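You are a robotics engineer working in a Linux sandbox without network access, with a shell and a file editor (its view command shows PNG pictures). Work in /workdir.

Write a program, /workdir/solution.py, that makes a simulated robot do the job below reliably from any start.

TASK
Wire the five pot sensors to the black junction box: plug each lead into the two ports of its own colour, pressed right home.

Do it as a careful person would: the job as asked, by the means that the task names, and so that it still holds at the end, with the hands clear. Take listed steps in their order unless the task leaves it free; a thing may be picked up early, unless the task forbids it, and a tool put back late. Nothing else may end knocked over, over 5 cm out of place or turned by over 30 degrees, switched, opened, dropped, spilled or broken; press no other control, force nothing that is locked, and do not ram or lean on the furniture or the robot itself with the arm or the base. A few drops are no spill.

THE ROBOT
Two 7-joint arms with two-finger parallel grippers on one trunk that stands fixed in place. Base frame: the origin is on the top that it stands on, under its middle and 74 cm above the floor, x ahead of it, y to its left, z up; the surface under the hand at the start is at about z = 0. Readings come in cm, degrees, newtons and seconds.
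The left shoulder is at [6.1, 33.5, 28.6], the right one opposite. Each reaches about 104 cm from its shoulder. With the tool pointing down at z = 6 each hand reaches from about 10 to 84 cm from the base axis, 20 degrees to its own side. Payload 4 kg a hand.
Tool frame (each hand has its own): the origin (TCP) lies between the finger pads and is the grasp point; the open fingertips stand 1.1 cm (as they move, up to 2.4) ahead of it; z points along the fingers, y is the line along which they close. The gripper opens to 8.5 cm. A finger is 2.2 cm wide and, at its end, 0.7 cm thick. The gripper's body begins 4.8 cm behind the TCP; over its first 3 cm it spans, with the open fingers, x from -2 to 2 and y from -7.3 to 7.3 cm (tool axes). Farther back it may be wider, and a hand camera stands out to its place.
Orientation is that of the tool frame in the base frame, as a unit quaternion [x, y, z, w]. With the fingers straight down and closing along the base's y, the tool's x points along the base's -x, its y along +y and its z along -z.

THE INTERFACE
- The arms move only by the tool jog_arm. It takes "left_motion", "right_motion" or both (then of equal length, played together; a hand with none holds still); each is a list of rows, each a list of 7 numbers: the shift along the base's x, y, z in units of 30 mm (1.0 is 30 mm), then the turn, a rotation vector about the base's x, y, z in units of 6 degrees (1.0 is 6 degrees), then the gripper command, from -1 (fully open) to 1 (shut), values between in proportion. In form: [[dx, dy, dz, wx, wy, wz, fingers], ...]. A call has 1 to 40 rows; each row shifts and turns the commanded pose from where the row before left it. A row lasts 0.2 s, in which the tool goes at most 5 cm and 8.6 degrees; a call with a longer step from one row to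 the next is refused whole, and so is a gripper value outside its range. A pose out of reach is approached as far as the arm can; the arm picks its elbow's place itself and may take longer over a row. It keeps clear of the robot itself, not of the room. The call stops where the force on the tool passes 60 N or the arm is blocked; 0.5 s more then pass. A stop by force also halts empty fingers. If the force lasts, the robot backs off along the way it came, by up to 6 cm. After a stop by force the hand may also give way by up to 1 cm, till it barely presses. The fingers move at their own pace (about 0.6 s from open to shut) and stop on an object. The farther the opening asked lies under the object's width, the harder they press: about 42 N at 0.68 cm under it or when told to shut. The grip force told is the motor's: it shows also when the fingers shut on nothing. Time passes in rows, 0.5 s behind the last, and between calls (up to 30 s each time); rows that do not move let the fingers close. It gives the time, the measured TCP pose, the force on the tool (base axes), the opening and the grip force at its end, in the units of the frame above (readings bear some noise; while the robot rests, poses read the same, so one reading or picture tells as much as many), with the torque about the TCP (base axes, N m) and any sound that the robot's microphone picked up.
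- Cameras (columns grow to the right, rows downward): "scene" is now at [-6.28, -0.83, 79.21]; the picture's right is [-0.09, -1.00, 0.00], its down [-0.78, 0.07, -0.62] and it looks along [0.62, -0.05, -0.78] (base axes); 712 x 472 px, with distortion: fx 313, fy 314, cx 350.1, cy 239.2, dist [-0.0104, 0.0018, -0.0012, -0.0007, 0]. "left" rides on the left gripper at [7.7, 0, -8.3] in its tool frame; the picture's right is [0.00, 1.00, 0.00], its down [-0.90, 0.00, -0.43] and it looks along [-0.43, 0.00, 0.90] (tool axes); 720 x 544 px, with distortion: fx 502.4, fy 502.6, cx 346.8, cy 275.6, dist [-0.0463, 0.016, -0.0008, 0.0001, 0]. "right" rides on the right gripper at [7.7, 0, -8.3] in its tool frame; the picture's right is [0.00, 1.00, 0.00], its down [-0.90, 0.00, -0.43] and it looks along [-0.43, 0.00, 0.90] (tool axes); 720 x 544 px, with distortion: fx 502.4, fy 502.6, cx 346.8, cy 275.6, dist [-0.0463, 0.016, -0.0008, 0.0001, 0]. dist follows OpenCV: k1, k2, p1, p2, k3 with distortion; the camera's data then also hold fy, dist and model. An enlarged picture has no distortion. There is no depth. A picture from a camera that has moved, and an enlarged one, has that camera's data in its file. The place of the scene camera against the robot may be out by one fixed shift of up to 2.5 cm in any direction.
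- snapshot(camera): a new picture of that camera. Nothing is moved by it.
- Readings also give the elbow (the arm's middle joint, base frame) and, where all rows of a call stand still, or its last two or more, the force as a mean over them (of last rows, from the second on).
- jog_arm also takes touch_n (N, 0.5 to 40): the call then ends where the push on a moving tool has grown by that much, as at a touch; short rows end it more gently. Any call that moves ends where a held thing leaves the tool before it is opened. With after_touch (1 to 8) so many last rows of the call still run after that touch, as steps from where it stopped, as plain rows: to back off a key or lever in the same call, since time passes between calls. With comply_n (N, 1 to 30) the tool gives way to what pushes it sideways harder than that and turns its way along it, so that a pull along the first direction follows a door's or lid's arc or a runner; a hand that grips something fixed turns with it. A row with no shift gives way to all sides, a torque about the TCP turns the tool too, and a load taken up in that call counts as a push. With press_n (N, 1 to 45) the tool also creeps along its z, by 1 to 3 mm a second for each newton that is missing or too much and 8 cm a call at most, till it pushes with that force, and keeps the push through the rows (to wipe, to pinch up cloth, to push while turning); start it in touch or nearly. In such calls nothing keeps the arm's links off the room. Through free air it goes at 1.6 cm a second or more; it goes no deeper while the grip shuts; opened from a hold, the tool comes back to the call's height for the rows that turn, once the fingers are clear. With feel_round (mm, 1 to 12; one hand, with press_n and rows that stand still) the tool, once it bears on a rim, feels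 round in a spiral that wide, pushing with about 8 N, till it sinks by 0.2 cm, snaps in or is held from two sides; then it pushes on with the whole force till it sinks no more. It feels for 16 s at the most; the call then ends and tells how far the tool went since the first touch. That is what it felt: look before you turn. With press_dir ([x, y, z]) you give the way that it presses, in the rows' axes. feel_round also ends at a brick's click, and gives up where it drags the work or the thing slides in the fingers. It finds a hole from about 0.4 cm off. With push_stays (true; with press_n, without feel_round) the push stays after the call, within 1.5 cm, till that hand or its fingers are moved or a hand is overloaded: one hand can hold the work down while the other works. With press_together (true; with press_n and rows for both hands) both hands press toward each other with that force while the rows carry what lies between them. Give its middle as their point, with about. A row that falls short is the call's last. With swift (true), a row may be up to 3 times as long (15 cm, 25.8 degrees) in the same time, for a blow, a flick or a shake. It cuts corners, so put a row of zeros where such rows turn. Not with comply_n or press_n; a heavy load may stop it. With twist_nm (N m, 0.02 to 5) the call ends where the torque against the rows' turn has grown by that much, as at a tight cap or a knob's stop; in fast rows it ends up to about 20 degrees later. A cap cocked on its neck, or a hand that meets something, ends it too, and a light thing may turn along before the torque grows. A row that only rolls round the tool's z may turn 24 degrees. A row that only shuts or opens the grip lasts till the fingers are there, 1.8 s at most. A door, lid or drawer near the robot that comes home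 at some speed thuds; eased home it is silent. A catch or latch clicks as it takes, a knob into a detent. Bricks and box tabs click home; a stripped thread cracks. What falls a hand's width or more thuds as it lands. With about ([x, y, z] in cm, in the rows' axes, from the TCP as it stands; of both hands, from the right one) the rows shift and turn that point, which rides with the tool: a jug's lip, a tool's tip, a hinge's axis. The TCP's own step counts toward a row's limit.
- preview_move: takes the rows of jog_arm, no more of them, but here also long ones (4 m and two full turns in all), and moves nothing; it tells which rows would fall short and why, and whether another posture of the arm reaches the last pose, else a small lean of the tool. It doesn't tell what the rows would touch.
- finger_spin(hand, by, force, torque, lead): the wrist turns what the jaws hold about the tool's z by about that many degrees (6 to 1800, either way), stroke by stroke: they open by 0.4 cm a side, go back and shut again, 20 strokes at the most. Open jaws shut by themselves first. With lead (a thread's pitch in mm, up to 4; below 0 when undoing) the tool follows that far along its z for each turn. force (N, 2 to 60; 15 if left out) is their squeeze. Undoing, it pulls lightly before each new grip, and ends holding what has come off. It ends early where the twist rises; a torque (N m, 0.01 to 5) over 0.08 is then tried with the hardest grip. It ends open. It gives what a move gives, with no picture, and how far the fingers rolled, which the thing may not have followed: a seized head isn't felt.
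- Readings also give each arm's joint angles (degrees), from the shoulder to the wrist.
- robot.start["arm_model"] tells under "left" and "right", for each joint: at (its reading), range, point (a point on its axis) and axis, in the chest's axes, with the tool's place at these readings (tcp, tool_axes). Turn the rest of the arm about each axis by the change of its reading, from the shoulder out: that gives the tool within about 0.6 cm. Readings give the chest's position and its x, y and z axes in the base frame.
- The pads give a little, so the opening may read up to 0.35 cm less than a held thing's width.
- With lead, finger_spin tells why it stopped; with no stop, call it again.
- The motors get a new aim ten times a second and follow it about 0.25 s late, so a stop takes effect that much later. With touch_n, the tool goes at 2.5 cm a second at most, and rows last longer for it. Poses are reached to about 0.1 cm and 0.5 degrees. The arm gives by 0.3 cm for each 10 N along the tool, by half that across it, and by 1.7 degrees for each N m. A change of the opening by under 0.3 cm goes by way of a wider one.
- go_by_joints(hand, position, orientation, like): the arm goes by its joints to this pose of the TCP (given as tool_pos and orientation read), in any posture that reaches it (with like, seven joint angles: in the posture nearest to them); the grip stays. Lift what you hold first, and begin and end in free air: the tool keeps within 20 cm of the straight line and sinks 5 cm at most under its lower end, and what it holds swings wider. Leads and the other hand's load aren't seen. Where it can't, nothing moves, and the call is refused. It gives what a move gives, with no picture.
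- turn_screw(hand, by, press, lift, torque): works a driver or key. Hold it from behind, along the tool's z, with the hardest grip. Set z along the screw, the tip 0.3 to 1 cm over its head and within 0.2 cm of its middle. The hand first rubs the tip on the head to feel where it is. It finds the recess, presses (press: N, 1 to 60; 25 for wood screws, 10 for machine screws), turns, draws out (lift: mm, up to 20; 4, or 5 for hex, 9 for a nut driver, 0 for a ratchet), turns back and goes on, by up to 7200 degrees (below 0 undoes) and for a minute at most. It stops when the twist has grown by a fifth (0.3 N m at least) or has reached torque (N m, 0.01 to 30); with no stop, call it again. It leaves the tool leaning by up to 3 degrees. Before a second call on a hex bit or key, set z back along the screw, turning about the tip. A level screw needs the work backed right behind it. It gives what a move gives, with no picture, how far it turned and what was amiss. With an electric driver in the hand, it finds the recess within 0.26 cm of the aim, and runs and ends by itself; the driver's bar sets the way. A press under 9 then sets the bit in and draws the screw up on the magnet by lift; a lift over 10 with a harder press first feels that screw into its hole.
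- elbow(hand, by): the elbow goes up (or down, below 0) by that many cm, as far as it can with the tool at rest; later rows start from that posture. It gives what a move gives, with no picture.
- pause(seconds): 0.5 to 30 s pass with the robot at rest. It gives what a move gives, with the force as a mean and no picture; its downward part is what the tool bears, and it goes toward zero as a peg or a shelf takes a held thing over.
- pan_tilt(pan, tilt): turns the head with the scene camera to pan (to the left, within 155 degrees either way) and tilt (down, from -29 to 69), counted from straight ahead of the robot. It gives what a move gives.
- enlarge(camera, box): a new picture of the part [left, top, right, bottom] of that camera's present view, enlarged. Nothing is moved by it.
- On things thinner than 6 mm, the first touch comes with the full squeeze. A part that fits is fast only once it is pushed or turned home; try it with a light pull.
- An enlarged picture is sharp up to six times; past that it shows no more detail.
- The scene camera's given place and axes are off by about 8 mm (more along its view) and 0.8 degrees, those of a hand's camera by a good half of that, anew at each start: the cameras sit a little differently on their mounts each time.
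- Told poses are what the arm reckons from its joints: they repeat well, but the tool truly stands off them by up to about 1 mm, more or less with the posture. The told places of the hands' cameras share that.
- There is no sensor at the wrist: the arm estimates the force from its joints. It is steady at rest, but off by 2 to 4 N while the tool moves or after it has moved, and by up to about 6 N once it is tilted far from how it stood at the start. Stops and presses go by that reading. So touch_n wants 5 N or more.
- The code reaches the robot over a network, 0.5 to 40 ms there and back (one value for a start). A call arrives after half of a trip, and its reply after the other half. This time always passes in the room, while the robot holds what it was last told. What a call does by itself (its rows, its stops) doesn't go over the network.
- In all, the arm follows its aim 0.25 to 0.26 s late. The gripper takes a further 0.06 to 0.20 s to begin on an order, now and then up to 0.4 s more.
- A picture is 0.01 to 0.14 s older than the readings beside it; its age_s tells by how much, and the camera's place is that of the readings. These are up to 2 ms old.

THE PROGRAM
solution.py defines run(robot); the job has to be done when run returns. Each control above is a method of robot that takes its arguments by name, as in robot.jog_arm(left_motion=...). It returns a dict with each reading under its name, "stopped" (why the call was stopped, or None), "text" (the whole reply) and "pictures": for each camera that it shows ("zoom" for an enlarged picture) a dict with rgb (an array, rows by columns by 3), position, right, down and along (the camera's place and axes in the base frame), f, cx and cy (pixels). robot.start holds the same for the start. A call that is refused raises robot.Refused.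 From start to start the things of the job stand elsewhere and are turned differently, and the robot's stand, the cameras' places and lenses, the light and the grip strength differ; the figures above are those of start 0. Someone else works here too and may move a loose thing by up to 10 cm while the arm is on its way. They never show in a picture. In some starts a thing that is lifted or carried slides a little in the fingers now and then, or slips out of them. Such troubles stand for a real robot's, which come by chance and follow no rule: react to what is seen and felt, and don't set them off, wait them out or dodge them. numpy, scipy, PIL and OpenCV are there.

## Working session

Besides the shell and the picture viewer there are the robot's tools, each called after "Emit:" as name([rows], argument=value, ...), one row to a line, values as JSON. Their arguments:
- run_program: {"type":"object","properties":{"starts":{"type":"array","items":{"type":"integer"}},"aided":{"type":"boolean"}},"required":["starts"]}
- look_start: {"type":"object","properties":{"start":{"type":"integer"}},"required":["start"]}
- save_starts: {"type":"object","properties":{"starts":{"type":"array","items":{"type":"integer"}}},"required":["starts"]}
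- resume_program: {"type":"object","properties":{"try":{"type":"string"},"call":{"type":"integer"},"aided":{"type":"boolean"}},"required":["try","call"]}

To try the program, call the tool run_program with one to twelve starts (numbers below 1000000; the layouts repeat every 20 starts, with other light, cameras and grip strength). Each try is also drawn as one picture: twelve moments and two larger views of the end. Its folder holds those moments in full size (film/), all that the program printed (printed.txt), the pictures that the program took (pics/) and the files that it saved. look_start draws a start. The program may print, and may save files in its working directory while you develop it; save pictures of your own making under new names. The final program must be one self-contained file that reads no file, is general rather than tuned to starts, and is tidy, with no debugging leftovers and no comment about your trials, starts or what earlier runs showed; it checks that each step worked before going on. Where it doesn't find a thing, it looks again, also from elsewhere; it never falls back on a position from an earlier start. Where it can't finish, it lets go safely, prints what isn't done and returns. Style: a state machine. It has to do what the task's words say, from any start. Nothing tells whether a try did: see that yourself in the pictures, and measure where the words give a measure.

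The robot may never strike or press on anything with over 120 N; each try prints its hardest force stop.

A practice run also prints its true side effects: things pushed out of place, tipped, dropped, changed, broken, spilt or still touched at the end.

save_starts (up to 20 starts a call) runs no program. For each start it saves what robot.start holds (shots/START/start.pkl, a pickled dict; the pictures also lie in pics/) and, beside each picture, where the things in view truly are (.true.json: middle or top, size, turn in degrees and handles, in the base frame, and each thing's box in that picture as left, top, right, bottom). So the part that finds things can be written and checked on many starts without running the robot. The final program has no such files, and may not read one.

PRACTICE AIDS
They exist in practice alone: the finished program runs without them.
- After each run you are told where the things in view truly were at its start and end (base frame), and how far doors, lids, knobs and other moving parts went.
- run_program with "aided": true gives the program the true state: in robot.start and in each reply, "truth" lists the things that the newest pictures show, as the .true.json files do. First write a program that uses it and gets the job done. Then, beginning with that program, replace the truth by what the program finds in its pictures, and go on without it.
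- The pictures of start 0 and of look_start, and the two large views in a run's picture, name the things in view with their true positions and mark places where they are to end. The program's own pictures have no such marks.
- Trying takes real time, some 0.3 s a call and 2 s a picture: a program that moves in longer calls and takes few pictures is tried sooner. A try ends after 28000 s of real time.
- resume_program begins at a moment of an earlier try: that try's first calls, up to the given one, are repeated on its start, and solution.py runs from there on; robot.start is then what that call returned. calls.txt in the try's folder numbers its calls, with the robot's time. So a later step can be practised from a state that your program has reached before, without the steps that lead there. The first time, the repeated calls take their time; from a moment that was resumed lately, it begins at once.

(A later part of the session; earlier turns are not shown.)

```bash
cd /workdir && cat dev/footstat.py && cat dev/foot2.py && cat dev/t6.py && cat dev/wrap.py && cat dev/ed.py
```

```text
import sys,re; sys.path.insert(0,'/workdir/dev')
from load import *
rows=[]
for d in sorted(glob.glob('/workdir/runs/02[69]_start*')):
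    J,L,at=replay(os.path.basename(d)); lines=open(d+'/dbg.txt').read().split('\n'); state=None
    S=pickle.load(open(d+'/states.pkl','rb'))
    for j,l in enumerate(lines):
        if l.startswith('=='): state=l.split()[2]
        m=re.match(r"-- plug_lag\['(\w+)', '(\w+)', '(\w+)'\] -> (\S+)",l)
        if m:
            n=int(lines[j-1].split()[0][1:]); v=at(n)
            blob=[b for k,_,b in S if k<n][-1]; J.rig.board=Board(*pickle.loads(blob)['rig']['board'][1:])
            eye,hand,col=m.groups()[:3]; s=J.eyes.sight(v,col); port=disc_centre(s.view,J.port(hand,col),0.6,least=0.45)
            if port is None: continue
            az=bearing(s.view.position-port); e=90-angle_between(s.view.position-port,UP)
            radii=np.arange(-0.1,1.2,0.02); pts=port+radii[:,None,None]*np.array([heading(az+a) for a in range(-30,31,10)])
            c=s.view.project(port).astype(int); k=int(1.6*s.view.scale(port)); crop=np.pad(v.rgb,((k,k),(k,k),(0,0)))[c[1]:c[1]+2*k,c[0]:c[0]+2*k]
            rows.append(dict(run=d[-3:],n=n,state=state,col=col,hand=hand,e=e,lag=m[4],br=s.view.sample(pts,s.rgb).max(-1),co=s.view.sample(pts,s.coloured),crop=cv2.resize(crop,(150,150),interpolation=cv2.INTER_AREA)))
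pickle.dump(rows,open('/tmp/foot.pkl','wb'))
import sys; sys.path.insert(0,'/workdir/dev')
from load import *
R=pickle.load(open('/tmp/foot.pkl','rb')); radii=np.arange(-0.1,1.2,0.02)
for r in R:
    b=r['br']; band=(radii>0.15)&(radii<0.62)
    ref=np.minimum(np.median(b[radii<0.1],0),np.median(b[radii>0.85],0))
    r['dark']=float(np.sort(b[band].min(0)/ref)[2]); r['cover']=float(r['co'][(radii>0.3)&(radii<0.9)].mean())
for st in('let_go','inspect'):
    for c in TINTS:
        x=[r for r in R if r['state']==st and r['col']==c]; print(st,c,len(x),'e',np.percentile([r['e'] for r in x],[0,100]).round(),np.percentile([r['dark'] for r in x],[0,3,10,50]),np.percentile([r['cover'] for r in x],[0,10,25,50]))
R.sort(key=lambda r:r['dark'])
def lab(r):
    im=np.ascontiguousarray(r['crop']); cv2.putText(im,f"{r['run']}#{r['n']} {r['dark']:.2f}",(2,12),0,.42,(255,255,255),1); cv2.putText(im,f"c{r['cover']:.2f} e{r['e']:.0f} {r['lag']}",(2,146),0,.42,(255,255,255),1); return im
tile([lab(r) for r in R[:48]],12)
# dry run of the whole job on the kinematic fake, vision replaced by truth
from fake import *
import load
def dry(i,verbose=False):
    f=Fake(i,verbose); J=Job(f); g=J.rig; T=f.T
    b=named(T,'sensor bar')[0]; g.board=Board(*b['centre'][:2],b['yaw']-90)
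    edge=-48.2-5*[k for k,l in enumerate(((2,8,14,18,19),(4,5,7,10),(0,3,9,15,17),(6,13),(1,11,12,16))) if i in l][0]
    g.walls={hand: SIDE[hand] * max(SIDE[hand] * g.board.origin[1] + 58, 43) for hand in HANDS}
    B=g.board; J.eyes.snapshot=lambda c:None; J.eyes.note_discs=lambda *a:0; J.eyes.calibrate=lambda *a:B
    load.PortMap=lambda v:type('P',(),dict(best=lambda s,near=None:(B,1)))()
    g.travel("right", (np.array([36.0, -24, 28]), slant(-60, 0)))
    for h in HANDS:
        J.study_board(h); a,b=J.overviews(h)[:2]; g.travel(h,a); g.glide({h:[b]})
    t_survey=f.t; g.walls=dict(right=edge-1,left=edge+124.5)
    J.names='red yellow green blue white green red white yellow blue'.split()
    J.stands={h:J.choose_stand(h) for h in HANDS}
    for c in TINTS:
        L=np.array(named(T,c+' lead')[0]['centre']); J.seen[c]=[]
        for t in named(T,c+' plug'):
            p=np.array(t['centre']); a=heading(t['yaw']+90)
            if abs(a@unit(p-L))<.8: a=unit((p-L)*[1,1,0])
            J.seen[c].append(Plug(p,a*np.sign(a@(p-L))))
    class S:
        def lying(s,w): return [p for p in J.seen[J.colour] if w(p.centre)]
        def clutter(s,p): return 0
        def crowding(s,*a): return 0
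        def free_length(s,p): return 30
    J.eyes.sight=lambda *a:S(); J.eyes.close_up=lambda *a:None
    J.holds_plug=lambda h:bool(g.grip[h]==1); J.line_up=lambda h:None; J.plug_lag=lambda *a:0.; J.track_board=lambda v:False; J.eyes.snapshot=lambda c:None
    sw=J.sweep_port; J.sweep_port=lambda *a:sw(*a)+1; f.pause=lambda **k:f._rep()
    def sp(t,height,good):
        spot,az=J.stands[t]; p,R=backed(pose_for(SLANT_GRIP,upright(spot),az),8); g.glide({t:[(p+6*heading(az+90*SIDE[t]),R)]})
        return upright(J.stands[t][0])
    J.free_plug=sp; f.r['text']='snap'
    st=J.next_lead; worst={}
    while st:
        f.trace=[]; t0=f.t; both=all(J.held.values()); name=st.__name__
        if verbose and name not in('decide','next_lead'): print('==',J.colour,name)
        try: st=st()
        except Trouble as x: print(i,'TROUBLE',J.colour,name,x); break
        if verbose and name=='carry_to_port' and both:
            for q in f.trace[::3]:
                P={h:g.arm[h].chain(q[h])[0] for h in HANDS}; print('      ',P['left'].round(),P['right'].round(),round(np.linalg.norm(P['left']-P['right'])),'gap %.1f'%g.gaps('left',q['left'],g.balls('right',q['right']))[4])
        for q in f.trace:
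            P={h:g.arm[h].chain(q[h])[0] for h in HANDS}
            if 0: worst[('near',name)]=min(worst.get(('near',name),99),round(np.linalg.norm(P['left']-P['right'])))
            if both and all(J.held.values()) and np.linalg.norm(P['left']-P['right'])>33.4: worst[('tether',name)]=max(worst.get(('tether',name),0),round(np.linalg.norm(P['left']-P['right'])))
            for h in HANDS:
                G=np.r_[g.gaps(h,q[h],g.balls(OTHER[h],q[OTHER[h]])),g.arm[h].margin(q[h])]
                for k,(nm,lim) in enumerate((('wall',3),('table',-.2),('board',-1.5),('trunk',1),('arms',2),('joint',6))):
                    if G[k]<(1 if name=='pick_up' and nm=='wall' else lim): key=(J.colour,name,h if nm!='arms' else '',nm); worst[key]=min(worst.get(key,99),round(G[k],1))
    print(i,'t=%.0f/%.0f dev %.1f'%(t_survey,f.t,getattr(f,'dev',0)),[(s[0][:2].tolist(),s[1]) for s in J.stands.values()],' '.join(':'.join(k)+'=%g'%v for k,v in worst.items()))
if __name__=='__main__':
    if len(sys.argv)>1: dry(int(sys.argv[1]),True)
    else:
        from multiprocessing import Pool
        Pool(2).map(dry,range(20),1)


import traceback, functools, base64, zlib
def _short(v):
    if isinstance(v,Plug): return f"Plug({v.centre},{v.axis})"
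    if isinstance(v,(list,tuple)): return '['+', '.join(_short(x) for x in v)+']'
    if callable(v): return v.__name__
    if isinstance(v,(float,np.floating)): return f"{v:.2f}"
    return str(v)
def _truths(J,c=None):
    t=truth(f"{c or J.colour} plug") or []
    return ' '.join(f"{p['centre']}t{p.get('tilt')}" for p in t)
def enc(v):
    if isinstance(v,Plug): return ('@P',v.centre,v.axis)
    if isinstance(v,Board): return ('@B',*v.origin[:2],v.yaw)
    if isinstance(v,Counter): return ('@C',{(k.__name__ if callable(k) else k):n for k,n in v.items()})
    if isinstance(v,dict): return {k:enc(x) for k,x in v.items()}
    if isinstance(v,list): return [enc(x) for x in v]
    if isinstance(v,set): return set(v)
    return v
def dec(v):
    if isinstance(v,tuple) and v and isinstance(v[0],str) and v[0][0]=='@':
        return Plug(*v[1:]) if v[0]=='@P' else Board(*v[1:]) if v[0]=='@B' else Counter(v[1])
    if isinstance(v,dict): return {k:dec(x) for k,x in v.items()}
    if isinstance(v,list): return [dec(x) for x in v]
    return v
STATES=[]
def _snap(J,name):
    STATES.append((len(LOG)+BASE,name,pickle.dumps(enc(dict(job={k:v for k,v in J.__dict__.items() if k not in('rig','eyes','survey')},
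      rig={k:v for k,v in J.rig.__dict__.items() if k not in('robot','reading','arm')},
      eyes={k:v for k,v in J.eyes.__dict__.items() if k not in('rig','first','discs')})))))
def _traced(name,state):
    f=getattr(Job,name)
    @functools.wraps(f)
    def g(self,*a,**k):
        if state:
            if self.rig.reading.get('time',0)>CAP or name==STOP: raise RuntimeError('time cap')
            note(f"== {self.colour} {name} held={ {h:_short(p) for h,p in self.held.items() if p} }"); _snap(self,name)
        try: r=f(self,*a,**k)
        except Exception as x:
            note(f"** {name} raised {type(x).__name__}: {x}"); raise
        if not state:
            c=[x for x in a if isinstance(x,str) and x in TINTS]
            note(f"-- {name}{[x for x in a if isinstance(x,str)]} -> {_short(r)} TRUTH {_truths(self,*c)}")
        return r
    setattr(Job,name,g)
for _n in 'survey search pick_up hand_over lay_down carry_to_port push_in let_go regrip recover finish inspect set_down'.split():
    if hasattr(Job,_n): _traced(_n,True)
for _n in 'free_plug line_up plug_lag sweep_port track_board rock square_up tease'.split():
    if hasattr(Job,_n): _traced(_n,False)
_th=Job.let_go
def let_go(self):
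    h=self.holders()[0]; note(f"-- tip {self.tip_height(h):.2f}"); return _th(self)
Job.let_go=let_go
def _peek(rig):
    sc=View(rig.robot.start['pictures']['scene'],'scene',np.zeros(6))
    px=sc.project(np.array([rig.pose(h)[0]+[0,0,z] for h in HANDS for z in (-4,16)]))
    mid=(px.max(0)+px.min(0))/2; half=min(max(((px.max(0)-px.min(0))/2+25)/sc.size),0.49)*sc.size
    mid=np.clip(mid,half+1,sc.size-half-1)
    rig.call('enlarge',camera='scene',box=[int(v) for v in (*(mid-half),*(mid+half))])
_sw=Planner.swing
def swing(self,*a,**k):
    _sw(self,*a,**k); line=unit(self.pose('right')[0]-self.pose('left')[0])
    t=(self.force('left')@line-self.force('right')@line)/2
    if t>3: note(f"** TENSION {t:.1f}")
    if PEEK: _peek(self)
Planner.swing=swing
PEEK=False
LIMIT=None
RESUME=None
CAP=1500
STOP=None
import os,re,sys,warnings
warnings.simplefilter('ignore')
def print(*a):
    note('PRINT',*a)
    if str(a[0]).startswith(('All ten','Not pressed')): sys.stdout.write(str(a[0])[:90]+'\n')
START=int((re.findall(r'start(\d+)',os.getcwd()) or [-1])[-1]); note(os.getcwd(),START)
FIRST={}
_next=Job.next_lead
def next_lead(self):
    if LIMIT and len(self.seated)>=2*LIMIT: self.colour=None; return self.finish if self.inspections else self.inspect
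    for c in FIRST.get(START,[]):
        if not all((c,h) in self.seated for h in HANDS) and self.troubles.get(c,0)<3: self.colour=c; self.missed=[]; self.teases=0; return self.decide
    return _next(self)
Job.next_lead=next_lead
class _Proxy:
    def __init__(s,robot,start): s._r=robot; s.start=start
    def __getattr__(s,k): return getattr(s._r,k)
def run(robot):
    global BASE
    if RESUME:
        start,BASE,name,blob=pickle.loads(zlib.decompress(base64.b64decode(RESUME)))
        for p in start['pictures'].values(): p['rgb']=np.zeros(p['rgb'],np.uint8)
        now=robot.start; robot=_Proxy(robot,start); J=Job(robot); d=dec(pickle.loads(blob))
        J.__dict__.update(d['job']); J.rig.__dict__.update(d['rig']); J.eyes.__dict__.update(d['eyes']); J.failures.clear()
        if 'left_tool_pos' in now: J.rig.reading=now
        else: J.rig.reading=start['_reading']
        survey=J.survey
        def first(): J.survey=survey; return getattr(J,name)
        J.survey=first
    else: J=Job(robot)
    try: J.run()
    except Exception: note('** CRASH',traceback.format_exc()[-600:].replace('\n',' | ')); sys.stdout.write('crash\n')
    finally:
        dump(robot); b=J.rig.board; pickle.dump(STATES,open('states.pkl','wb'))
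        pickle.dump(dict(mounts=J.eyes.mounts,white=J.eyes.white,board=b and (*b.origin[:2],b.yaw),walls=J.rig.walls,names=J.names,stands=J.stands,base=BASE),open('cal.pkl','wb'))
# ---- fault injection: start -> (colour, state, nth entry, kth long move of that hand, hand)
FAULTS={}
_call2=Rig.call
_cnt={'done':False,'at':None,'k':0}
def _faulty(self,control,**k):
    f=FAULTS.get(START)
    if f and not _cnt['done'] and STATES and control=='jog_arm':
        col,state,nth,kth,hand=f
        mine=[i for i,s in enumerate(STATES) if s[1]==state and pickle.loads(s[2])['job']['colour']==col]
        if len(mine)==nth and mine[-1]==len(STATES)-1:
            if hand in('giver','taker'):
                held=[h for h,p in pickle.loads(STATES[-1][2])['job']['held'].items() if p][0]
                hand=held if hand=='giver' else OTHER[held]
            if hand=='any': hand='left' if 'left_motion' in k else 'right'
            rows=[v for n,v in k.items() if n.endswith('_motion')][0]
            if self.grip[hand]==1 and self.width(hand)<1.7 and len(rows)>3 and np.abs(np.array(rows)[:,:6]).sum()>0:
                _cnt['k']+=1
                if _cnt['k']==kth:
                    _cnt['done']=True; note(f"** INJECT {hand} drops")
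                    _call2(self,control,**{n:(v[:max(len(v)//2,1)] if n.endswith('_motion') else v) for n,v in k.items()})
                    _call2(self,'jog_arm',**{hand+'_motion':[[0.]*6+[grip_for(3.0)]]*3})
                    r=dict(_call2(self,'jog_arm',**{hand+'_motion':[[0.]*6+[1.]]})); r['stopped']='the held thing left the tool'; return r
    return _call2(self,control,**k)
Rig.call=_faulty
def sub(f,a,b,n=1):
    f='/workdir/'+f; s=open(f).read(); assert s.count(a)>=1,(f,a); open(f,'w').write(s.replace(a,b) if n==0 else s.replace(a,b,n))
def between(f,a,b,new):
    f='/workdir/'+f; s=open(f).read(); i=s.index(a); j=s.index(b,i); open(f,'w').write(s[:i]+new+s[j:])
H='src/h_job.py'
```

```bash
cd /workdir && sed -n 262,480p src/h_job.py
```

```text
        self.colour = None
        return self.inspect if self.inspections < 3 else self.finish

    def decide(self):
        holders, seated = self.holders(), self.ends() & self.seated
        if self.troubles[self.colour] >= PATIENCE or max(self.failures.values(), default=0) >= 2 and holders:
            return self.set_down if holders else self.next_lead
        if not holders:
            if len(seated) == 2 and not seated & self.proud:
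                return self.next_lead
            return self.regrip if seated else self.pick_up
        if len(holders) + len(seated) == 1:
            return self.hand_over
        if not all(is_slanted(self.held[hand]) for hand in holders):
            return self.lay_down
        return self.carry_to_port

    def search(self):
        rig = self.rig
        self.seen.pop(self.colour, None)
        for hand in HANDS:
            self.park(OTHER[hand])
            for pose in self.overviews(hand):
                if rig.posture(hand, pose, rig.other_balls(hand))[1] is not None:
                    rig.travel(hand, pose)
                    self.note_plugs(self.eyes.snapshot(hand), [self.colour])
                if self.seen.get(self.colour):
                    return self.pick_up
        raise Trouble("the lead is not to be seen")

    def best_grasp(self, hand, plugs, sight=None):
        """The plug that is easiest to take, and the pose for it. One whose cable runs under another lead
        would lift that with it."""
        rig, best = self.rig, (np.inf, None, None)
        for plug in plugs:
            base = 3 * self.misses(plug) + 0.05 * np.linalg.norm(plug.centre - rig.pose(hand)[0])
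            if sight:
                base += 12 * min(sight.clutter(plug), CROWDED + sight.crowding(plug, (1.5, 3.6), (0.6, 1.5)) / 2)
                base += 0.4 * max(20 - sight.free_length(plug), 0)
            for flip, pitch, roll in product((0, 180), (0, 14, -14), (0, 9, -9)):
                cost = base + 0.012 * flip + 0.25 * abs(pitch) + 0.5 * abs(roll)
                if cost < best[0]:
                    pose = flat_grasp(plug, bearing(plug.axis) + flip, pitch, roll)
                    cost += rig.posture(hand, pose, swivels=(0, 15 * -SIDE[hand]))[0]
                    if cost < best[0] and rig.posture(hand, raised(pose, 11))[1] is not None:
                        best = (cost, plug, pose)
        if best[1] is None:
            raise Trouble("no plug of the lead is within reach")
        return best[1:]

    def misses(self, plug):
        return sum(np.linalg.norm(plug.centre - place) < 1.5 for place in self.missed)

    def look_over(self, hand, plug, grasp):
        """A sight of the whole lead from above."""
        rig = self.rig
        poses = [self.eyes.aimed(hand, grasp[1], plug.centre - reach * plug.axis, far)
                 for reach, far in ((7, 36), (3, 32))] + [raised(grasp, 20)]
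        clear = [pose for pose in poses if rig.posture(hand, pose, rig.other_balls(hand))[0] < 6]
        rig.travel(hand, clear[0] if clear else raised(grasp, 11))
        return self.eyes.sight(self.eyes.snapshot(hand), self.colour)

    def pick_up(self):
        rig, eyes = self.rig, self.eyes
        if not self.seen.get(self.colour):
            return self.search
        plugs = self.seen[self.colour]
        hand = "left" if plugs[0].centre[1] > rig.board.origin[1] / 2 else "right"
        rig.set_fingers(hand, PICK_OPENING)
        plug, grasp = self.best_grasp(hand, plugs)
        if rig.posture(hand, raised(grasp, 6), rig.other_balls(hand))[0] > rig.posture(hand, raised(grasp, 6))[0]:
            self.park(OTHER[hand])
        wide = self.look_over(hand, plug, grasp)
        self.seen[self.colour] = wide.lying(self.on_table)
        if not self.seen[self.colour]:
            return self.search
        plug, grasp = self.best_grasp(hand, self.seen[self.colour], wide)
        rig.travel(hand, raised(grasp, 6), near=(28, 25))
        sight = eyes.sight(eyes.close_up(hand, plug.centre, 4), self.colour)
        close = sight.lying(lambda point: np.linalg.norm(point - plug.centre) < 1.5)
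        if not close:
            self.missed.append(plug.centre)
            raise Trouble("the plug is not where it was")
        plug, grasp = close[0], (grasp[0] + close[0].centre - plug.centre, grasp[1])
        if self.teases < 3 and (sight.clutter(plug) > CROWDED + 0.1 * self.teases or self.misses(plug) > self.teases):
            return self.tease(hand, plug, grasp, wide)
        self.missed.append(plug.centre)
        self.come_down(hand, grasp)
        self.take(hand, plug)
        self.seen.pop(self.colour)
        p, R = rig.pose(hand)
        y = np.clip(p[1] if hand == "right" else max(p[1], 38), rig.walls["right"] + 15, rig.walls["left"] - 15)
        way = [(p + 8 * UP, R), (np.array([min(p[0], 47), y, 33]), R), (np.array([33, y, CARRY]), straightened(R))]
        rig.glide({hand: way}, speed=14)
        return self.decide

    def come_down(self, hand, grasp):
        self.rig.glide({hand: [raised(grasp, 3), grasp]}, speed=8)
        if self.rig.pose(hand)[0][2] > grasp[0][2] + 0.3:
            raise Trouble("a finger came down on something")

    def tease(self, hand, plug, grasp, sight):
        """Draw a crowded plug by its pin onto bare table."""
        rig = self.rig
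        self.teases += 1
        p, R = grasp[0] + 2.55 * plug.axis, grasp[1]
        patch = plug.centre + level_grid((-3, -3), (3.1, 3.1), 0.3, -0.5)
        room = lambda way: sight.view.sample(patch + way, sight.wood).mean() + 0.005 * way @ plug.axis
        ways = [6 * heading(bearing(plug.axis) + angle) for angle in range(-90, 91, 30)]
        way = max((way for way in ways if rig.posture(hand, (p + way, R))[1] is not None), key=room, default=None)
        if way is None or rig.posture(hand, (p, R))[1] is None:
            self.teases = 3
            return self.pick_up
        rig.set_fingers(hand, 1.5)
        self.come_down(hand, (p, R))
        rig.set_fingers(hand, 0)
        rig.glide({hand: [(p + 1.5 * UP, R), (p + way + 1.5 * UP, R), (p + way + 0.1 * UP, R)]}, speed=6)
        rig.set_fingers(hand, PICK_OPENING)
        rig.glide({hand: [(p + way + 9 * UP, R)]})
        self.seen[self.colour] = [Plug(plug.centre + way, plug.axis)]
        return self.pick_up

    def free_plug(self, taker, height, good):
        """The plug with its pin about that high over the taker's stand; None if it does not show or is not still.
        The third and nearest look is only for a `good` plug, since the hand might else touch its cable."""
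        rig, eyes = self.rig, self.eyes
        spot, azimuth = self.stands[taker]
        plug, places, plugs = upright(spot + height * UP), [], []
        for radius, back, aside in ((9, None, None), (5, 9, 6), (4.5, 5, 0)):
            if plugs:
                p, R = backed(pose_for(SLANT_GRIP, Plug(plug.centre, -UP), azimuth), back)
                rig.glide({taker: [(p + aside * heading(azimuth + 90 * SIDE[taker]), R)]})
            view = eyes.close_up(taker, plug.centre, radius)
            plug = eyes.sight(view, self.colour).standing(plug.centre)
            places, plugs = places + [view.position], plugs + [plug]
            if plug and len(plugs) > 1:
                plug = triangulate(places, plugs)
            if not plug or not -1 < plug.tip[2] < height + 6:
                return None
            if len(plugs) == 2 and (plug.tip[2] > 2 * (height + LANDED) or not good(plug)):
                return plug
        ray = plug.centre - places[-1]
        return plug if plug.tip[2] > LANDED else Plug(plug.centre - ray * plug.tip[2] / ray[2], plug.axis)

    def stand_up(self, giver, toward):
        """Land the free plug on its pin, and draw its cable away from the taker till it stands upright.
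        Returns the plug, or None if it will not."""
        rig, taker = self.rig, OTHER[giver]
        spot, azimuth = self.stands[taker]
        ahead, hang = heading(azimuth), hanging_pose(self.held[giver], spot, toward)
        draw, depth = (8 if is_slanted(self.held[giver]) else 3) * ahead, 0.8
        rig.glide({giver: [raised(hang, 0.8)]}, speed=3)
        rig.glide({giver: [raised(hang, -depth)]}, speed=0.8)
        for attempt in range(4):
            if attempt:
                rig.glide({taker: [watch_pose(spot, azimuth)]})
            rig.glide({giver: [(hang[0] + draw - (depth + draw @ draw / 70) * UP, hang[1])]}, speed=2.5)
            rig.stay(giver, 3)
            self.check_grip(giver)
            good = lambda plug: plug.axis @ ahead < 0.12 + 0.03 * attempt and angle_between(plug.axis, -UP) < 18 + 2 * attempt
            plug = self.free_plug(taker, 0, good)
            if not plug:
                depth += 0.6
            elif angle_between(plug.axis, -UP) > 25:
                break
            elif plug.tip[2] > (LANDED if good(plug) else 2 * LANDED):
                depth += plug.tip[2] + 0.2
            elif not good(plug):
                lean = plug.axis * [1, 1, 0]
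                draw = capped(draw + capped(25 * lean + ahead, 7), 15)
                depth -= 6 * lean @ lean
            else:
                return plug
        return None

    def let_hang(self, giver, toward):
        """A cable that has kept a bend lets its plug only hang askew. Still the plug on the table and lift it
        gently; if its pin then points at the taker, turn the lead and do so again."""
        rig, taker = self.rig, OTHER[giver]
        spot, azimuth = self.stands[taker]
        good = lambda plug: plug.axis @ heading(azimuth) > -0.25 and plug.tip[2] > 1.5
        for swing in (0, 0, -50, 50):
            hang = hanging_pose(self.held[giver], spot, toward + swing)
            rig.glide({taker: [watch_pose(spot + HOVER * UP, azimuth)]})
            rig.glide({giver: [raised(hang, 1), raised(hang, -1)]}, speed=4, spin=15)
            rig.glide({giver: [raised(hang, HOVER)]}, speed=0.8)
            self.check_grip(giver)
            plug = self.free_plug(taker, HOVER, good)
            if plug and good(plug):
                return plug
        raise Trouble("the free plug does not come to rest where it can be taken")

    def hand_over(self):
        rig = self.rig
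        giver = self.holders()[0]
        taker = OTHER[giver]
        spot, azimuth = self.stands[taker]
        toward = HANG_AZIMUTH[giver] if is_slanted(self.held[giver]) else azimuth + 180
        hang = hanging_pose(self.held[giver], spot, toward)
        rig.set_fingers(taker, TAKE_OPENING)
        rig.travel(taker, watch_pose(spot, azimuth))
        if rig.pose(giver)[0][2] < 30:
            rig.glide({giver: [raised(hang, -3), raised(hang, 1.5)]}, speed=12)
            if giver == "right":
                rig.tuck_elbow(giver)
        else:
            rig.travel(giver, raised(hang, 8), floor=42)
        plug = self.stand_up(giver, toward) or self.let_hang(giver, toward)
        grasps = (standing_grasp(plug, azimuth + swing) for swing in (0, 12, -12, 24, -24))
        grasp = next((grasp for grasp in grasps if rig.posture(taker, grasp)[1] is not None), None)
        if grasp is None:
            raise Trouble("the free plug stands out of reach")
        rig.glide({taker: [backed(grasp, 5)]})
        rig.glide({taker: [grasp]}, speed=6)
        self.take(taker, plug)
        clear, apart = spot - 7 * heading(azimuth) + 16 * UP, unit(heading(max(azimuth, -85)) + 0.6 * UP)
        if is_slanted(self.held[giver]):
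            away = rig.facing(giver, clear + SPAN * apart, toward)
        else:
```

```bash
cd /workdir && cat src/a_base.py src/c_rig.py src/d_view.py src/e_board.py src/g_eyes.py
```

```text
from collections import Counter
from itertools import product
from typing import NamedTuple

import cv2
import numpy as np
from scipy import ndimage
from scipy.optimize import least_squares, linear_sum_assignment
from scipy.spatial.transform import Rotation

HANDS = ("left", "right")
OTHER = {"left": "right", "right": "left"}
SIDE = {"left": 1, "right": -1}
UP = np.array([0.0, 0.0, 1.0])


# --------------------------------------------------------------------------- geometry

def unit(v):
    v = np.asarray(v, float)
    return v / np.linalg.norm(v, axis=-1, keepdims=True)


def capped(v, length):
    return v * min(1.0, length / max(np.linalg.norm(v), 1e-9))


def turn(rotvec):
    return cv2.Rodrigues(np.asarray(rotvec, float))[0]


def rotvec(matrix):
    return Rotation.from_matrix(matrix).as_rotvec()


def heading(degrees):
    a = np.radians(degrees)
    return np.array([np.cos(a), np.sin(a), 0.0])


def bearing(v):
    return float(np.degrees(np.arctan2(v[1], v[0])))


def wrapped(degrees):
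    return (degrees + 180.0) % 360.0 - 180.0


def angle_between(a, b):
    return float(np.degrees(np.arccos(np.clip(unit(a) @ unit(b), -1, 1))))


def turned_onto(a, b):
    """The least turn that takes the direction a to b."""
    return turn(np.cross(a, b) / np.sinc(angle_between(a, b) / 180))


def slant(azimuth, tilt):
    """Tool axes: fingers `tilt` degrees off the vertical toward `azimuth`, camera underneath."""
    h, t = heading(azimuth), np.radians(tilt)
    z = h * np.sin(t) - UP * np.cos(t)
    x = -h * np.cos(t) - UP * np.sin(t)
    return np.column_stack([x, np.cross(z, x), z])


def blend(a, b, s):
    """The pose a share s of the way from pose a to pose b; a pose is (position, axes)."""
    return a[0] + s * (b[0] - a[0]), turn(s * rotvec(b[1] @ a[1].T)) @ a[1]


def crossing(starts, ends):
    """The point nearest to the lines through these pairs of points."""
    across = [np.eye(3) - np.outer(d, d) for d in unit(np.subtract(ends, starts))]
    return np.linalg.solve(sum(across), sum(a @ start for a, start in zip(across, starts)))


# --------------------------------------------------------------------------- moving

def grip_for(width):
    return float(np.clip(1 - 2 * width / 8.5, -1, 1))


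class Rig:
    """The robot with its latest readings."""

    def __init__(self, robot):
        self.robot = robot
        self.reading = robot.start
        self.arm = {h: Kinematics(robot.start, h) for h in HANDS}
        self.grip = {h: 1.0 if robot.start[h + "_finger_force"] > 5 else grip_for(self.width(h)) for h in HANDS}

    def call(self, control, **arguments):
        reply = getattr(self.robot, control)(**arguments)
        if "left_tool_pos" in reply:
            self.reading = reply
        return reply

    def pose(self, hand):
        return (np.array(self.reading[hand + "_tool_pos"], float),
                Rotation.from_quat(self.reading[hand + "_orientation"]).as_matrix())

    def joints(self, hand):
        return np.radians(self.reading[hand + "_joint angles"])

    def width(self, hand):
        return self.reading[hand + "_width"]

    def force(self, hand):
        return np.array(self.reading[hand + "_wrist_force"], float)

    def _sampled(self, ways, speed, spin):
        """Each hand's way through its poses, cut into rows of equal number that start and end gently."""
        legs = {}
        for hand, poses in ways.items():
            poses = [self.pose(hand)] + list(poses)
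            lengths = [max(np.linalg.norm(b[0] - a[0]) / speed,
                           np.degrees(np.linalg.norm(rotvec(b[1] @ a[1].T))) / spin, 1e-6)
                       for a, b in zip(poses, poses[1:])]
            legs[hand] = poses, lengths
        count = max(len(lengths) for _, lengths in legs.values())
        seconds = np.max([np.pad(lengths, (0, count - len(lengths))) for _, lengths in legs.values()], axis=0)
        marks = np.r_[0, np.cumsum(seconds)]
        rows = int(np.ceil(marks[-1] / 0.2 * 1.3))
        pace = np.minimum(1, np.minimum(np.arange(rows) + 0.5, rows - 0.5 - np.arange(rows)) / max(0.22 * rows, 0.5))
        places = np.interp(np.cumsum(pace) / pace.sum() * marks[-1], marks, np.arange(count + 1))
        sampled = {}
        for hand, (poses, _) in legs.items():
            poses = poses + [poses[-1]] * (count + 2 - len(poses))
            sampled[hand] = [poses[0]] + [blend(poses[int(s)], poses[int(s) + 1], s % 1) for s in places]
        return sampled

    def move(self, ways, speed=22.0, spin=40.0, **options):
        """Take each hand through its poses; returns why it was stopped, or None."""
        rows = {}
        for hand, poses in self._sampled(ways, speed, spin).items():
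            rows[hand] = [[*map(float, (b[0] - a[0]) / 3), *map(float, np.degrees(rotvec(b[1] @ a[1].T)) / 6),
                           self.grip[hand]] for a, b in zip(poses, poses[1:])]
        for first in range(0, len(next(iter(rows.values()))), 40):
            reply = self.call("jog_arm", **{h + "_motion": r[first:first + 40] for h, r in rows.items()}, **options)
            if reply["stopped"]:
                return reply["stopped"]
        return None

    def stay(self, hand, rows=1, **options):
        return self.call("jog_arm", **{hand + "_motion": [[0.0] * 6 + [self.grip[hand]]] * rows}, **options)

    def set_fingers(self, hand, width):
        if self.grip[hand] != grip_for(width):
            self.grip[hand] = grip_for(width)
            self.stay(hand)

    def set_both_fingers(self, width):
        self.grip = {hand: grip_for(width) for hand in HANDS}
        self.call("jog_arm", **{hand + "_motion": [[0.0] * 6 + [self.grip[hand]]] for hand in HANDS})

    def go_by_joints(self, hand, pose, q):
        return self.call("go_by_joints", hand=hand, position=[float(v) for v in pose[0]],
                         orientation=[float(v) for v in Rotation.from_matrix(pose[1]).as_quat()],
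                         like=[float(v) for v in np.degrees(q)])["stopped"]


# --------------------------------------------------------------------------- pictures

class View:
    """A picture with its camera. `mount` is how far the camera truly sits off its told place."""

    def __init__(self, picture, camera, mount):
        self.picture, self.camera, self.mount = picture, camera, mount
        self.rgb = picture["rgb"]
        told = np.column_stack([picture[k] for k in ("right", "down", "along")])
        self.position = picture["position"] + told @ mount[:3]
        self.axes = told @ turn(mount[3:])
        self.focal = np.array([picture["f"], picture.get("fy", picture["f"])], float)
        self.centre = np.array([picture["cx"], picture["cy"]], float)
        self.size = np.array(self.rgb.shape[1::-1])

    def mounted(self, mount):
        return View(self.picture, self.camera, mount)

    def project(self, points):
        local = (points - self.position) @ self.axes
        depth = np.maximum(local[..., 2], 1e-3)
        x, y = np.clip(local[..., 0] / depth, -4, 4), np.clip(local[..., 1] / depth, -4, 4)
        if self.picture.get("dist") is not None:
            k1, k2, p1, p2, k3 = self.picture["dist"]
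            r2 = np.minimum(x * x + y * y, 2.5)
            gain = 1 + r2 * (k1 + r2 * (k2 + r2 * k3))
            x, y = (x * gain + 2 * p1 * x * y + p2 * (r2 + 2 * x * x),
                    y * gain + 2 * p2 * x * y + p1 * (r2 + 2 * y * y))
        return np.stack([x, y], -1) * self.focal + self.centre

    def on_level(self, pixel, z):
        """The point at height z that shows at a pixel; None above the horizon."""
        aim = np.array(pixel, float)
        for _ in range(3):
            ray = self.axes @ np.r_[(aim - self.centre) / self.focal, 1]
            aim += pixel - self.project(self.position + ray)
        return self.position + ray * (z - self.position[2]) / ray[2] if ray[2] < -0.1 else None

    def shows(self, points, border=1):
        pixels = self.project(points)
        return np.all((pixels >= border) & (pixels <= self.size - 1 - border), axis=-1)

    def scale(self, point):
        """Pixels to a centimetre at that point."""
        return self.focal[0] / max((point - self.position) @ self.axes[:, 2], 1.0)

    def sample(self, points, layer=None):
        """The picture's colours, or a layer's values, where the points appear."""
        return pick_out(self.rgb.astype(np.float32) if layer is None else layer, self.project(points))


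def pick_out(layer, pixels):
    flat = pixels.reshape(-1, 2).astype(np.float32)
    rows = np.pad(flat, ((0, -len(flat) % 512), (0, 0))).reshape(-1, 512, 2)
    values = cv2.remap(layer, rows, None, cv2.INTER_LINEAR, borderMode=cv2.BORDER_REPLICATE)
    return values.reshape(-1, *layer.shape[2:])[:len(flat)].reshape(pixels.shape[:-1] + layer.shape[2:])


def level_grid(low, high, step, z):
    """Points of a level plane, rows along x and columns along y."""
    x, y = np.meshgrid(np.arange(low[0], high[0], step), np.arange(low[1], high[1], step), indexing="ij")
    return np.stack([x, y, np.full_like(x, z)], -1)


def ring(count):
    a = np.arange(count) * 2 * np.pi / count
    return np.stack([np.cos(a), np.sin(a), np.zeros(count)], -1)


def tint(rgb):
    """Colour without brightness: the three channels' logarithms less their mean."""
    logs = np.log(np.asarray(rgb, np.float32) + 8)
    return logs - logs.mean(-1, keepdims=True)


# --------------------------------------------------------------------------- the sensor board

PORTS = np.array([[-1.87, 6.49 * k, 4.0] for k in range(-2, 3)] + [[7.04, 4.66 * k, 3.8] for k in range(-2, 3)])
DISC_RADIUS = 1.385


class Board:
    """The board's place; its x runs from the pots to the junction box. Ports 0-4 are sensors', 5-9 the box's."""

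    def __init__(self, x, y, yaw):
        self.origin, self.yaw = np.array([x, y, 0.0]), yaw
        self.axes = turn(UP * np.radians(yaw))
        self.ports = self.origin + PORTS @ self.axes.T

    def distance(self, points, height=5.5):
        """How far points are from the box that holds the board up to that height."""
        local = (points - self.origin) @ self.axes
        return np.linalg.norm(np.maximum(np.abs(local) - [11, 16.5, height], 0), axis=-1)


class PortMap:
    """How much each place at the ports' height looks like a bright disc on a dark ground. With `layers`,
    one for each port, the disc must also have that port's colour."""
    STEP, BORDER = 0.25, 80

    def __init__(self, view, layers=None):
        self.grid = level_grid((15, -45), (85, 55), self.STEP, 3.9)
        shown = view.shows(self.grid).astype(np.float32)
        radius = np.hypot(*np.mgrid[-9:10, -9:10]) * self.STEP
        disc, ground = (radius > 0.5) & (radius < 1.15), (radius > 1.6) & (radius < 2.05)
        spots = cv2.filter2D(np.log(view.sample(self.grid).max(-1) + 8), -1, disc / disc.sum() - ground / ground.sum())
        spots *= cv2.erode(shown, (radius < 2.05).astype(np.uint8))
        shares = [cv2.filter2D(view.sample(self.grid, layer), -1, disc / disc.sum()) for layer in layers or []]
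        self.maps = [np.pad(np.clip(spots, -0.3, 0.6) * share, self.BORDER) for share in shares or [1] * len(PORTS)]

    def _cells(self, points):
        return np.rint(points[:, :2] / self.STEP).astype(int) + self.BORDER

    def match(self, board):
        return np.mean([spots[i, j] for spots, (i, j) in zip(self.maps, self._cells(board.ports - self.grid[0, 0]))])

    def best(self, near=None):
        """The board's place that matches best, if need be near a given one, and the strength of the match."""
        rows, columns = self.grid.shape[:2]
        allowed = 1 if near is None else np.linalg.norm((self.grid - near.origin)[..., :2], axis=-1) < 2.5
        best = (near, 0.0)
        for yaw in np.arange(-90, 90, 1.5) if near is None else near.yaw + np.arange(-4.5, 5, 1.5):
            cells = self._cells(Board(0, 0, yaw).ports)
            match = allowed * sum(spots[i:i + rows, j:j + columns] for spots, (i, j) in zip(self.maps, cells)) / len(PORTS)
            if match.max() >= best[1]:
                best = (Board(*self.grid.reshape(-1, 3)[match.argmax(), :2], yaw), float(match.max()))
        return best


def disc_centre(view, guess, slack, least=0.7):
    """The middle of the coloured disc within `slack` of a guess; None unless the `least` share of its rim shows."""
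    spokes = ring(48)
    if not view.shows(guess + 1.5 * spokes).all():
        return None
    bright = view.rgb.max(2).astype(np.float32)
    for reach in (slack, 0.3):
        radii = np.arange(max(DISC_RADIUS - reach - 0.1, 0.3), DISC_RADIUS + reach + 0.1, 0.02)
        profile = view.sample(guess + spokes[:, None] * radii[:, None], bright)
        fall = profile[:, :-6] - profile[:, 6:]
        near = np.abs(np.arange(fall.shape[1]) - fall.argmax(1)[:, None]) < 8
        weight = np.maximum(fall - 0.5 * fall.max(1, keepdims=True), 0) * near + 1e-9
        rim = spokes[:, :2] * (weight @ radii[3:-3] / weight.sum(1))[:, None]
        fit = least_squares(lambda c: np.linalg.norm(rim - c[:2], axis=1) - c[2], [0, 0, DISC_RADIUS],
                            loss="cauchy", f_scale=0.04)
        guess = guess + [fit.x[0], fit.x[1], 0]
    on_rim = (np.abs(fit.fun) < 0.07) & (fall.max(1) > 4)
    return guess if on_rim.mean() > least and abs(fit.x[2] - DISC_RADIUS) < 0.12 else None


def table_edge(view, side):
    """The y at which the wooden top ends on that side, and how clearly it shows."""
    grid = level_grid((15, 36), (68, 95), 0.25, 0.0) * [1, side, 1]
    colour = tint(view.sample(grid))
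    warmth, shown = colour[..., 0] - colour[..., 2], view.shows(grid)
    fall = np.clip(warmth[:, :-8] - warmth[:, 8:], -0.5, 0.5) * (shown[:, :-8] & shown[:, 8:])
    fall = np.convolve(fall.mean(0), np.ones(8) / 8, "same")
    return grid[0, 4 + fall.argmax(), 1], fall.max()


# --------------------------------------------------------------------------- looking

class Eyes:
    """The cameras, with what is known of how they sit on their mounts."""

    def __init__(self, rig):
        self.rig = rig
        self.mounts = {camera: np.zeros(6) for camera in (*HANDS, "scene")}
        self.first = {camera: View(picture, camera, np.zeros(6))
                      for camera, picture in rig.robot.start["pictures"].items()}
        self.discs, self.white, self.in_tool = [], {}, {}
        for hand in HANDS:
            p, R = rig.pose(hand)
            self.in_tool[hand] = R.T @ (self.first[hand].position - p), R.T @ self.first[hand].axes

    def snapshot(self, camera):
        return View(self.rig.call("snapshot", camera=camera)["pictures"][camera], camera, self.mounts[camera])

    def expected(self, hand, pose):
        """The hand's camera as it stands at that pose of the tool."""
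        offset, axes = self.in_tool[hand]
        right, down, along = (pose[1] @ axes).T
        return View(dict(self.first[hand].picture, position=pose[0] + pose[1] @ offset,
                         right=right, down=down, along=along), hand, self.mounts[hand])

    def close_up(self, hand, point, radius):
        """An enlarged picture of what lies within `radius` of a point."""
        view = self.expected(hand, self.rig.pose(hand))
        half = min(radius * view.scale(point) / view.size[1], 0.49) * view.size
        middle = np.clip(view.project(point), half + 1, view.size - half - 1)
        box = [int(v) for v in (*(middle - half), *(middle + half))]
        return View(self.rig.call("enlarge", camera=hand, box=box)["pictures"]["zoom"], hand, self.mounts[hand])

    def aimed(self, hand, axes, point, distance):
        """The pose with these axes in which the point shows, clear of the fingers, at that distance."""
        offset, camera = self.in_tool[hand]
        return point - axes @ (offset + distance * camera @ unit([0, -0.12, 1])), axes

    def sight(self, view, colour):
        return Sight(view.mounted(self.mounts[view.camera]), colour, self.white[view.camera])

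    def note_discs(self, view, board):
        """Keep where the ports' discs show in a view, and their tints."""
        for i, port in enumerate(board.ports):
            centre = disc_centre(view, port, 0.7)
            if centre is not None:
                hue = np.median(tint(view.sample(centre + ring(24))), axis=0)
                self.discs.append((view, i, view.project(centre), hue))

    def calibrate(self, hand, board):
        """Fit the cameras' mounts and the board's place to the discs noted so far; returns the board."""
        if sum(view.camera == hand for view, *_ in self.discs) < 14:
            raise Trouble(f"too few ports show in the {hand} hand's pictures")

        def misfit(x):
            ports, mounts = Board(*x[:3]).ports, dict(zip(HANDS, (x[3:9], x[9:])))
            views = {view: view.mounted(mounts[view.camera]) for view in {view for view, *_ in self.discs}}
            gaps = [views[view].project(ports[i]) - pixel for view, i, pixel, _ in self.discs]
            return np.r_[np.ravel(gaps), x[3:] * np.tile([1, 1, 1, 60, 60, 60], 2)]

        start = np.r_[board.origin[:2], board.yaw, self.mounts["left"], self.mounts["right"]]
        fit = least_squares(misfit, start, loss="soft_l1", x_scale="jac")
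        if np.median(np.abs(fit.fun)) > 2.5:
            raise Trouble("the pictures of the board disagree")
        self.mounts.update(left=fit.x[3:9], right=fit.x[9:])
        gaps = np.linalg.norm(fit.fun[:-12].reshape(-1, 2), axis=1)
        self.discs = [disc for disc, gap in zip(self.discs, gaps) if gap < 12]
        return Board(*fit.x[:3])

    def name_ports(self):
        """Each port's colour; the white discs also give each camera's white."""
        boldest = [max((hue for _, i, _, hue in self.discs if i == port), key=np.linalg.norm, default=None)
                   for port in range(len(PORTS))]
        if any(hue is None for hue in boldest):
            raise Trouble("a port was not seen")
        names = []
        for row in (np.array(boldest[:5]), np.array(boldest[5:])):
            hues = row - min(row, key=np.linalg.norm)
            misfit = np.linalg.norm(hues[:, None] - 0.8 * np.array(list(TINTS.values())), axis=-1)
            order = linear_sum_assignment(misfit)[1]
            if np.sum(order != misfit.argmin(1)) > 1:
                raise Trouble("the ports' colours are not clear")
            names += [list(TINTS)[k] for k in order]
        for hand in HANDS:
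            whites = [hue for view, i, _, hue in self.discs if view.camera == hand and names[i] == "white"]
            if not whites:
                raise Trouble(f"the {hand} camera saw no white port")
            self.white[hand] = np.median(whites, axis=0).astype(np.float32)
        return names
```

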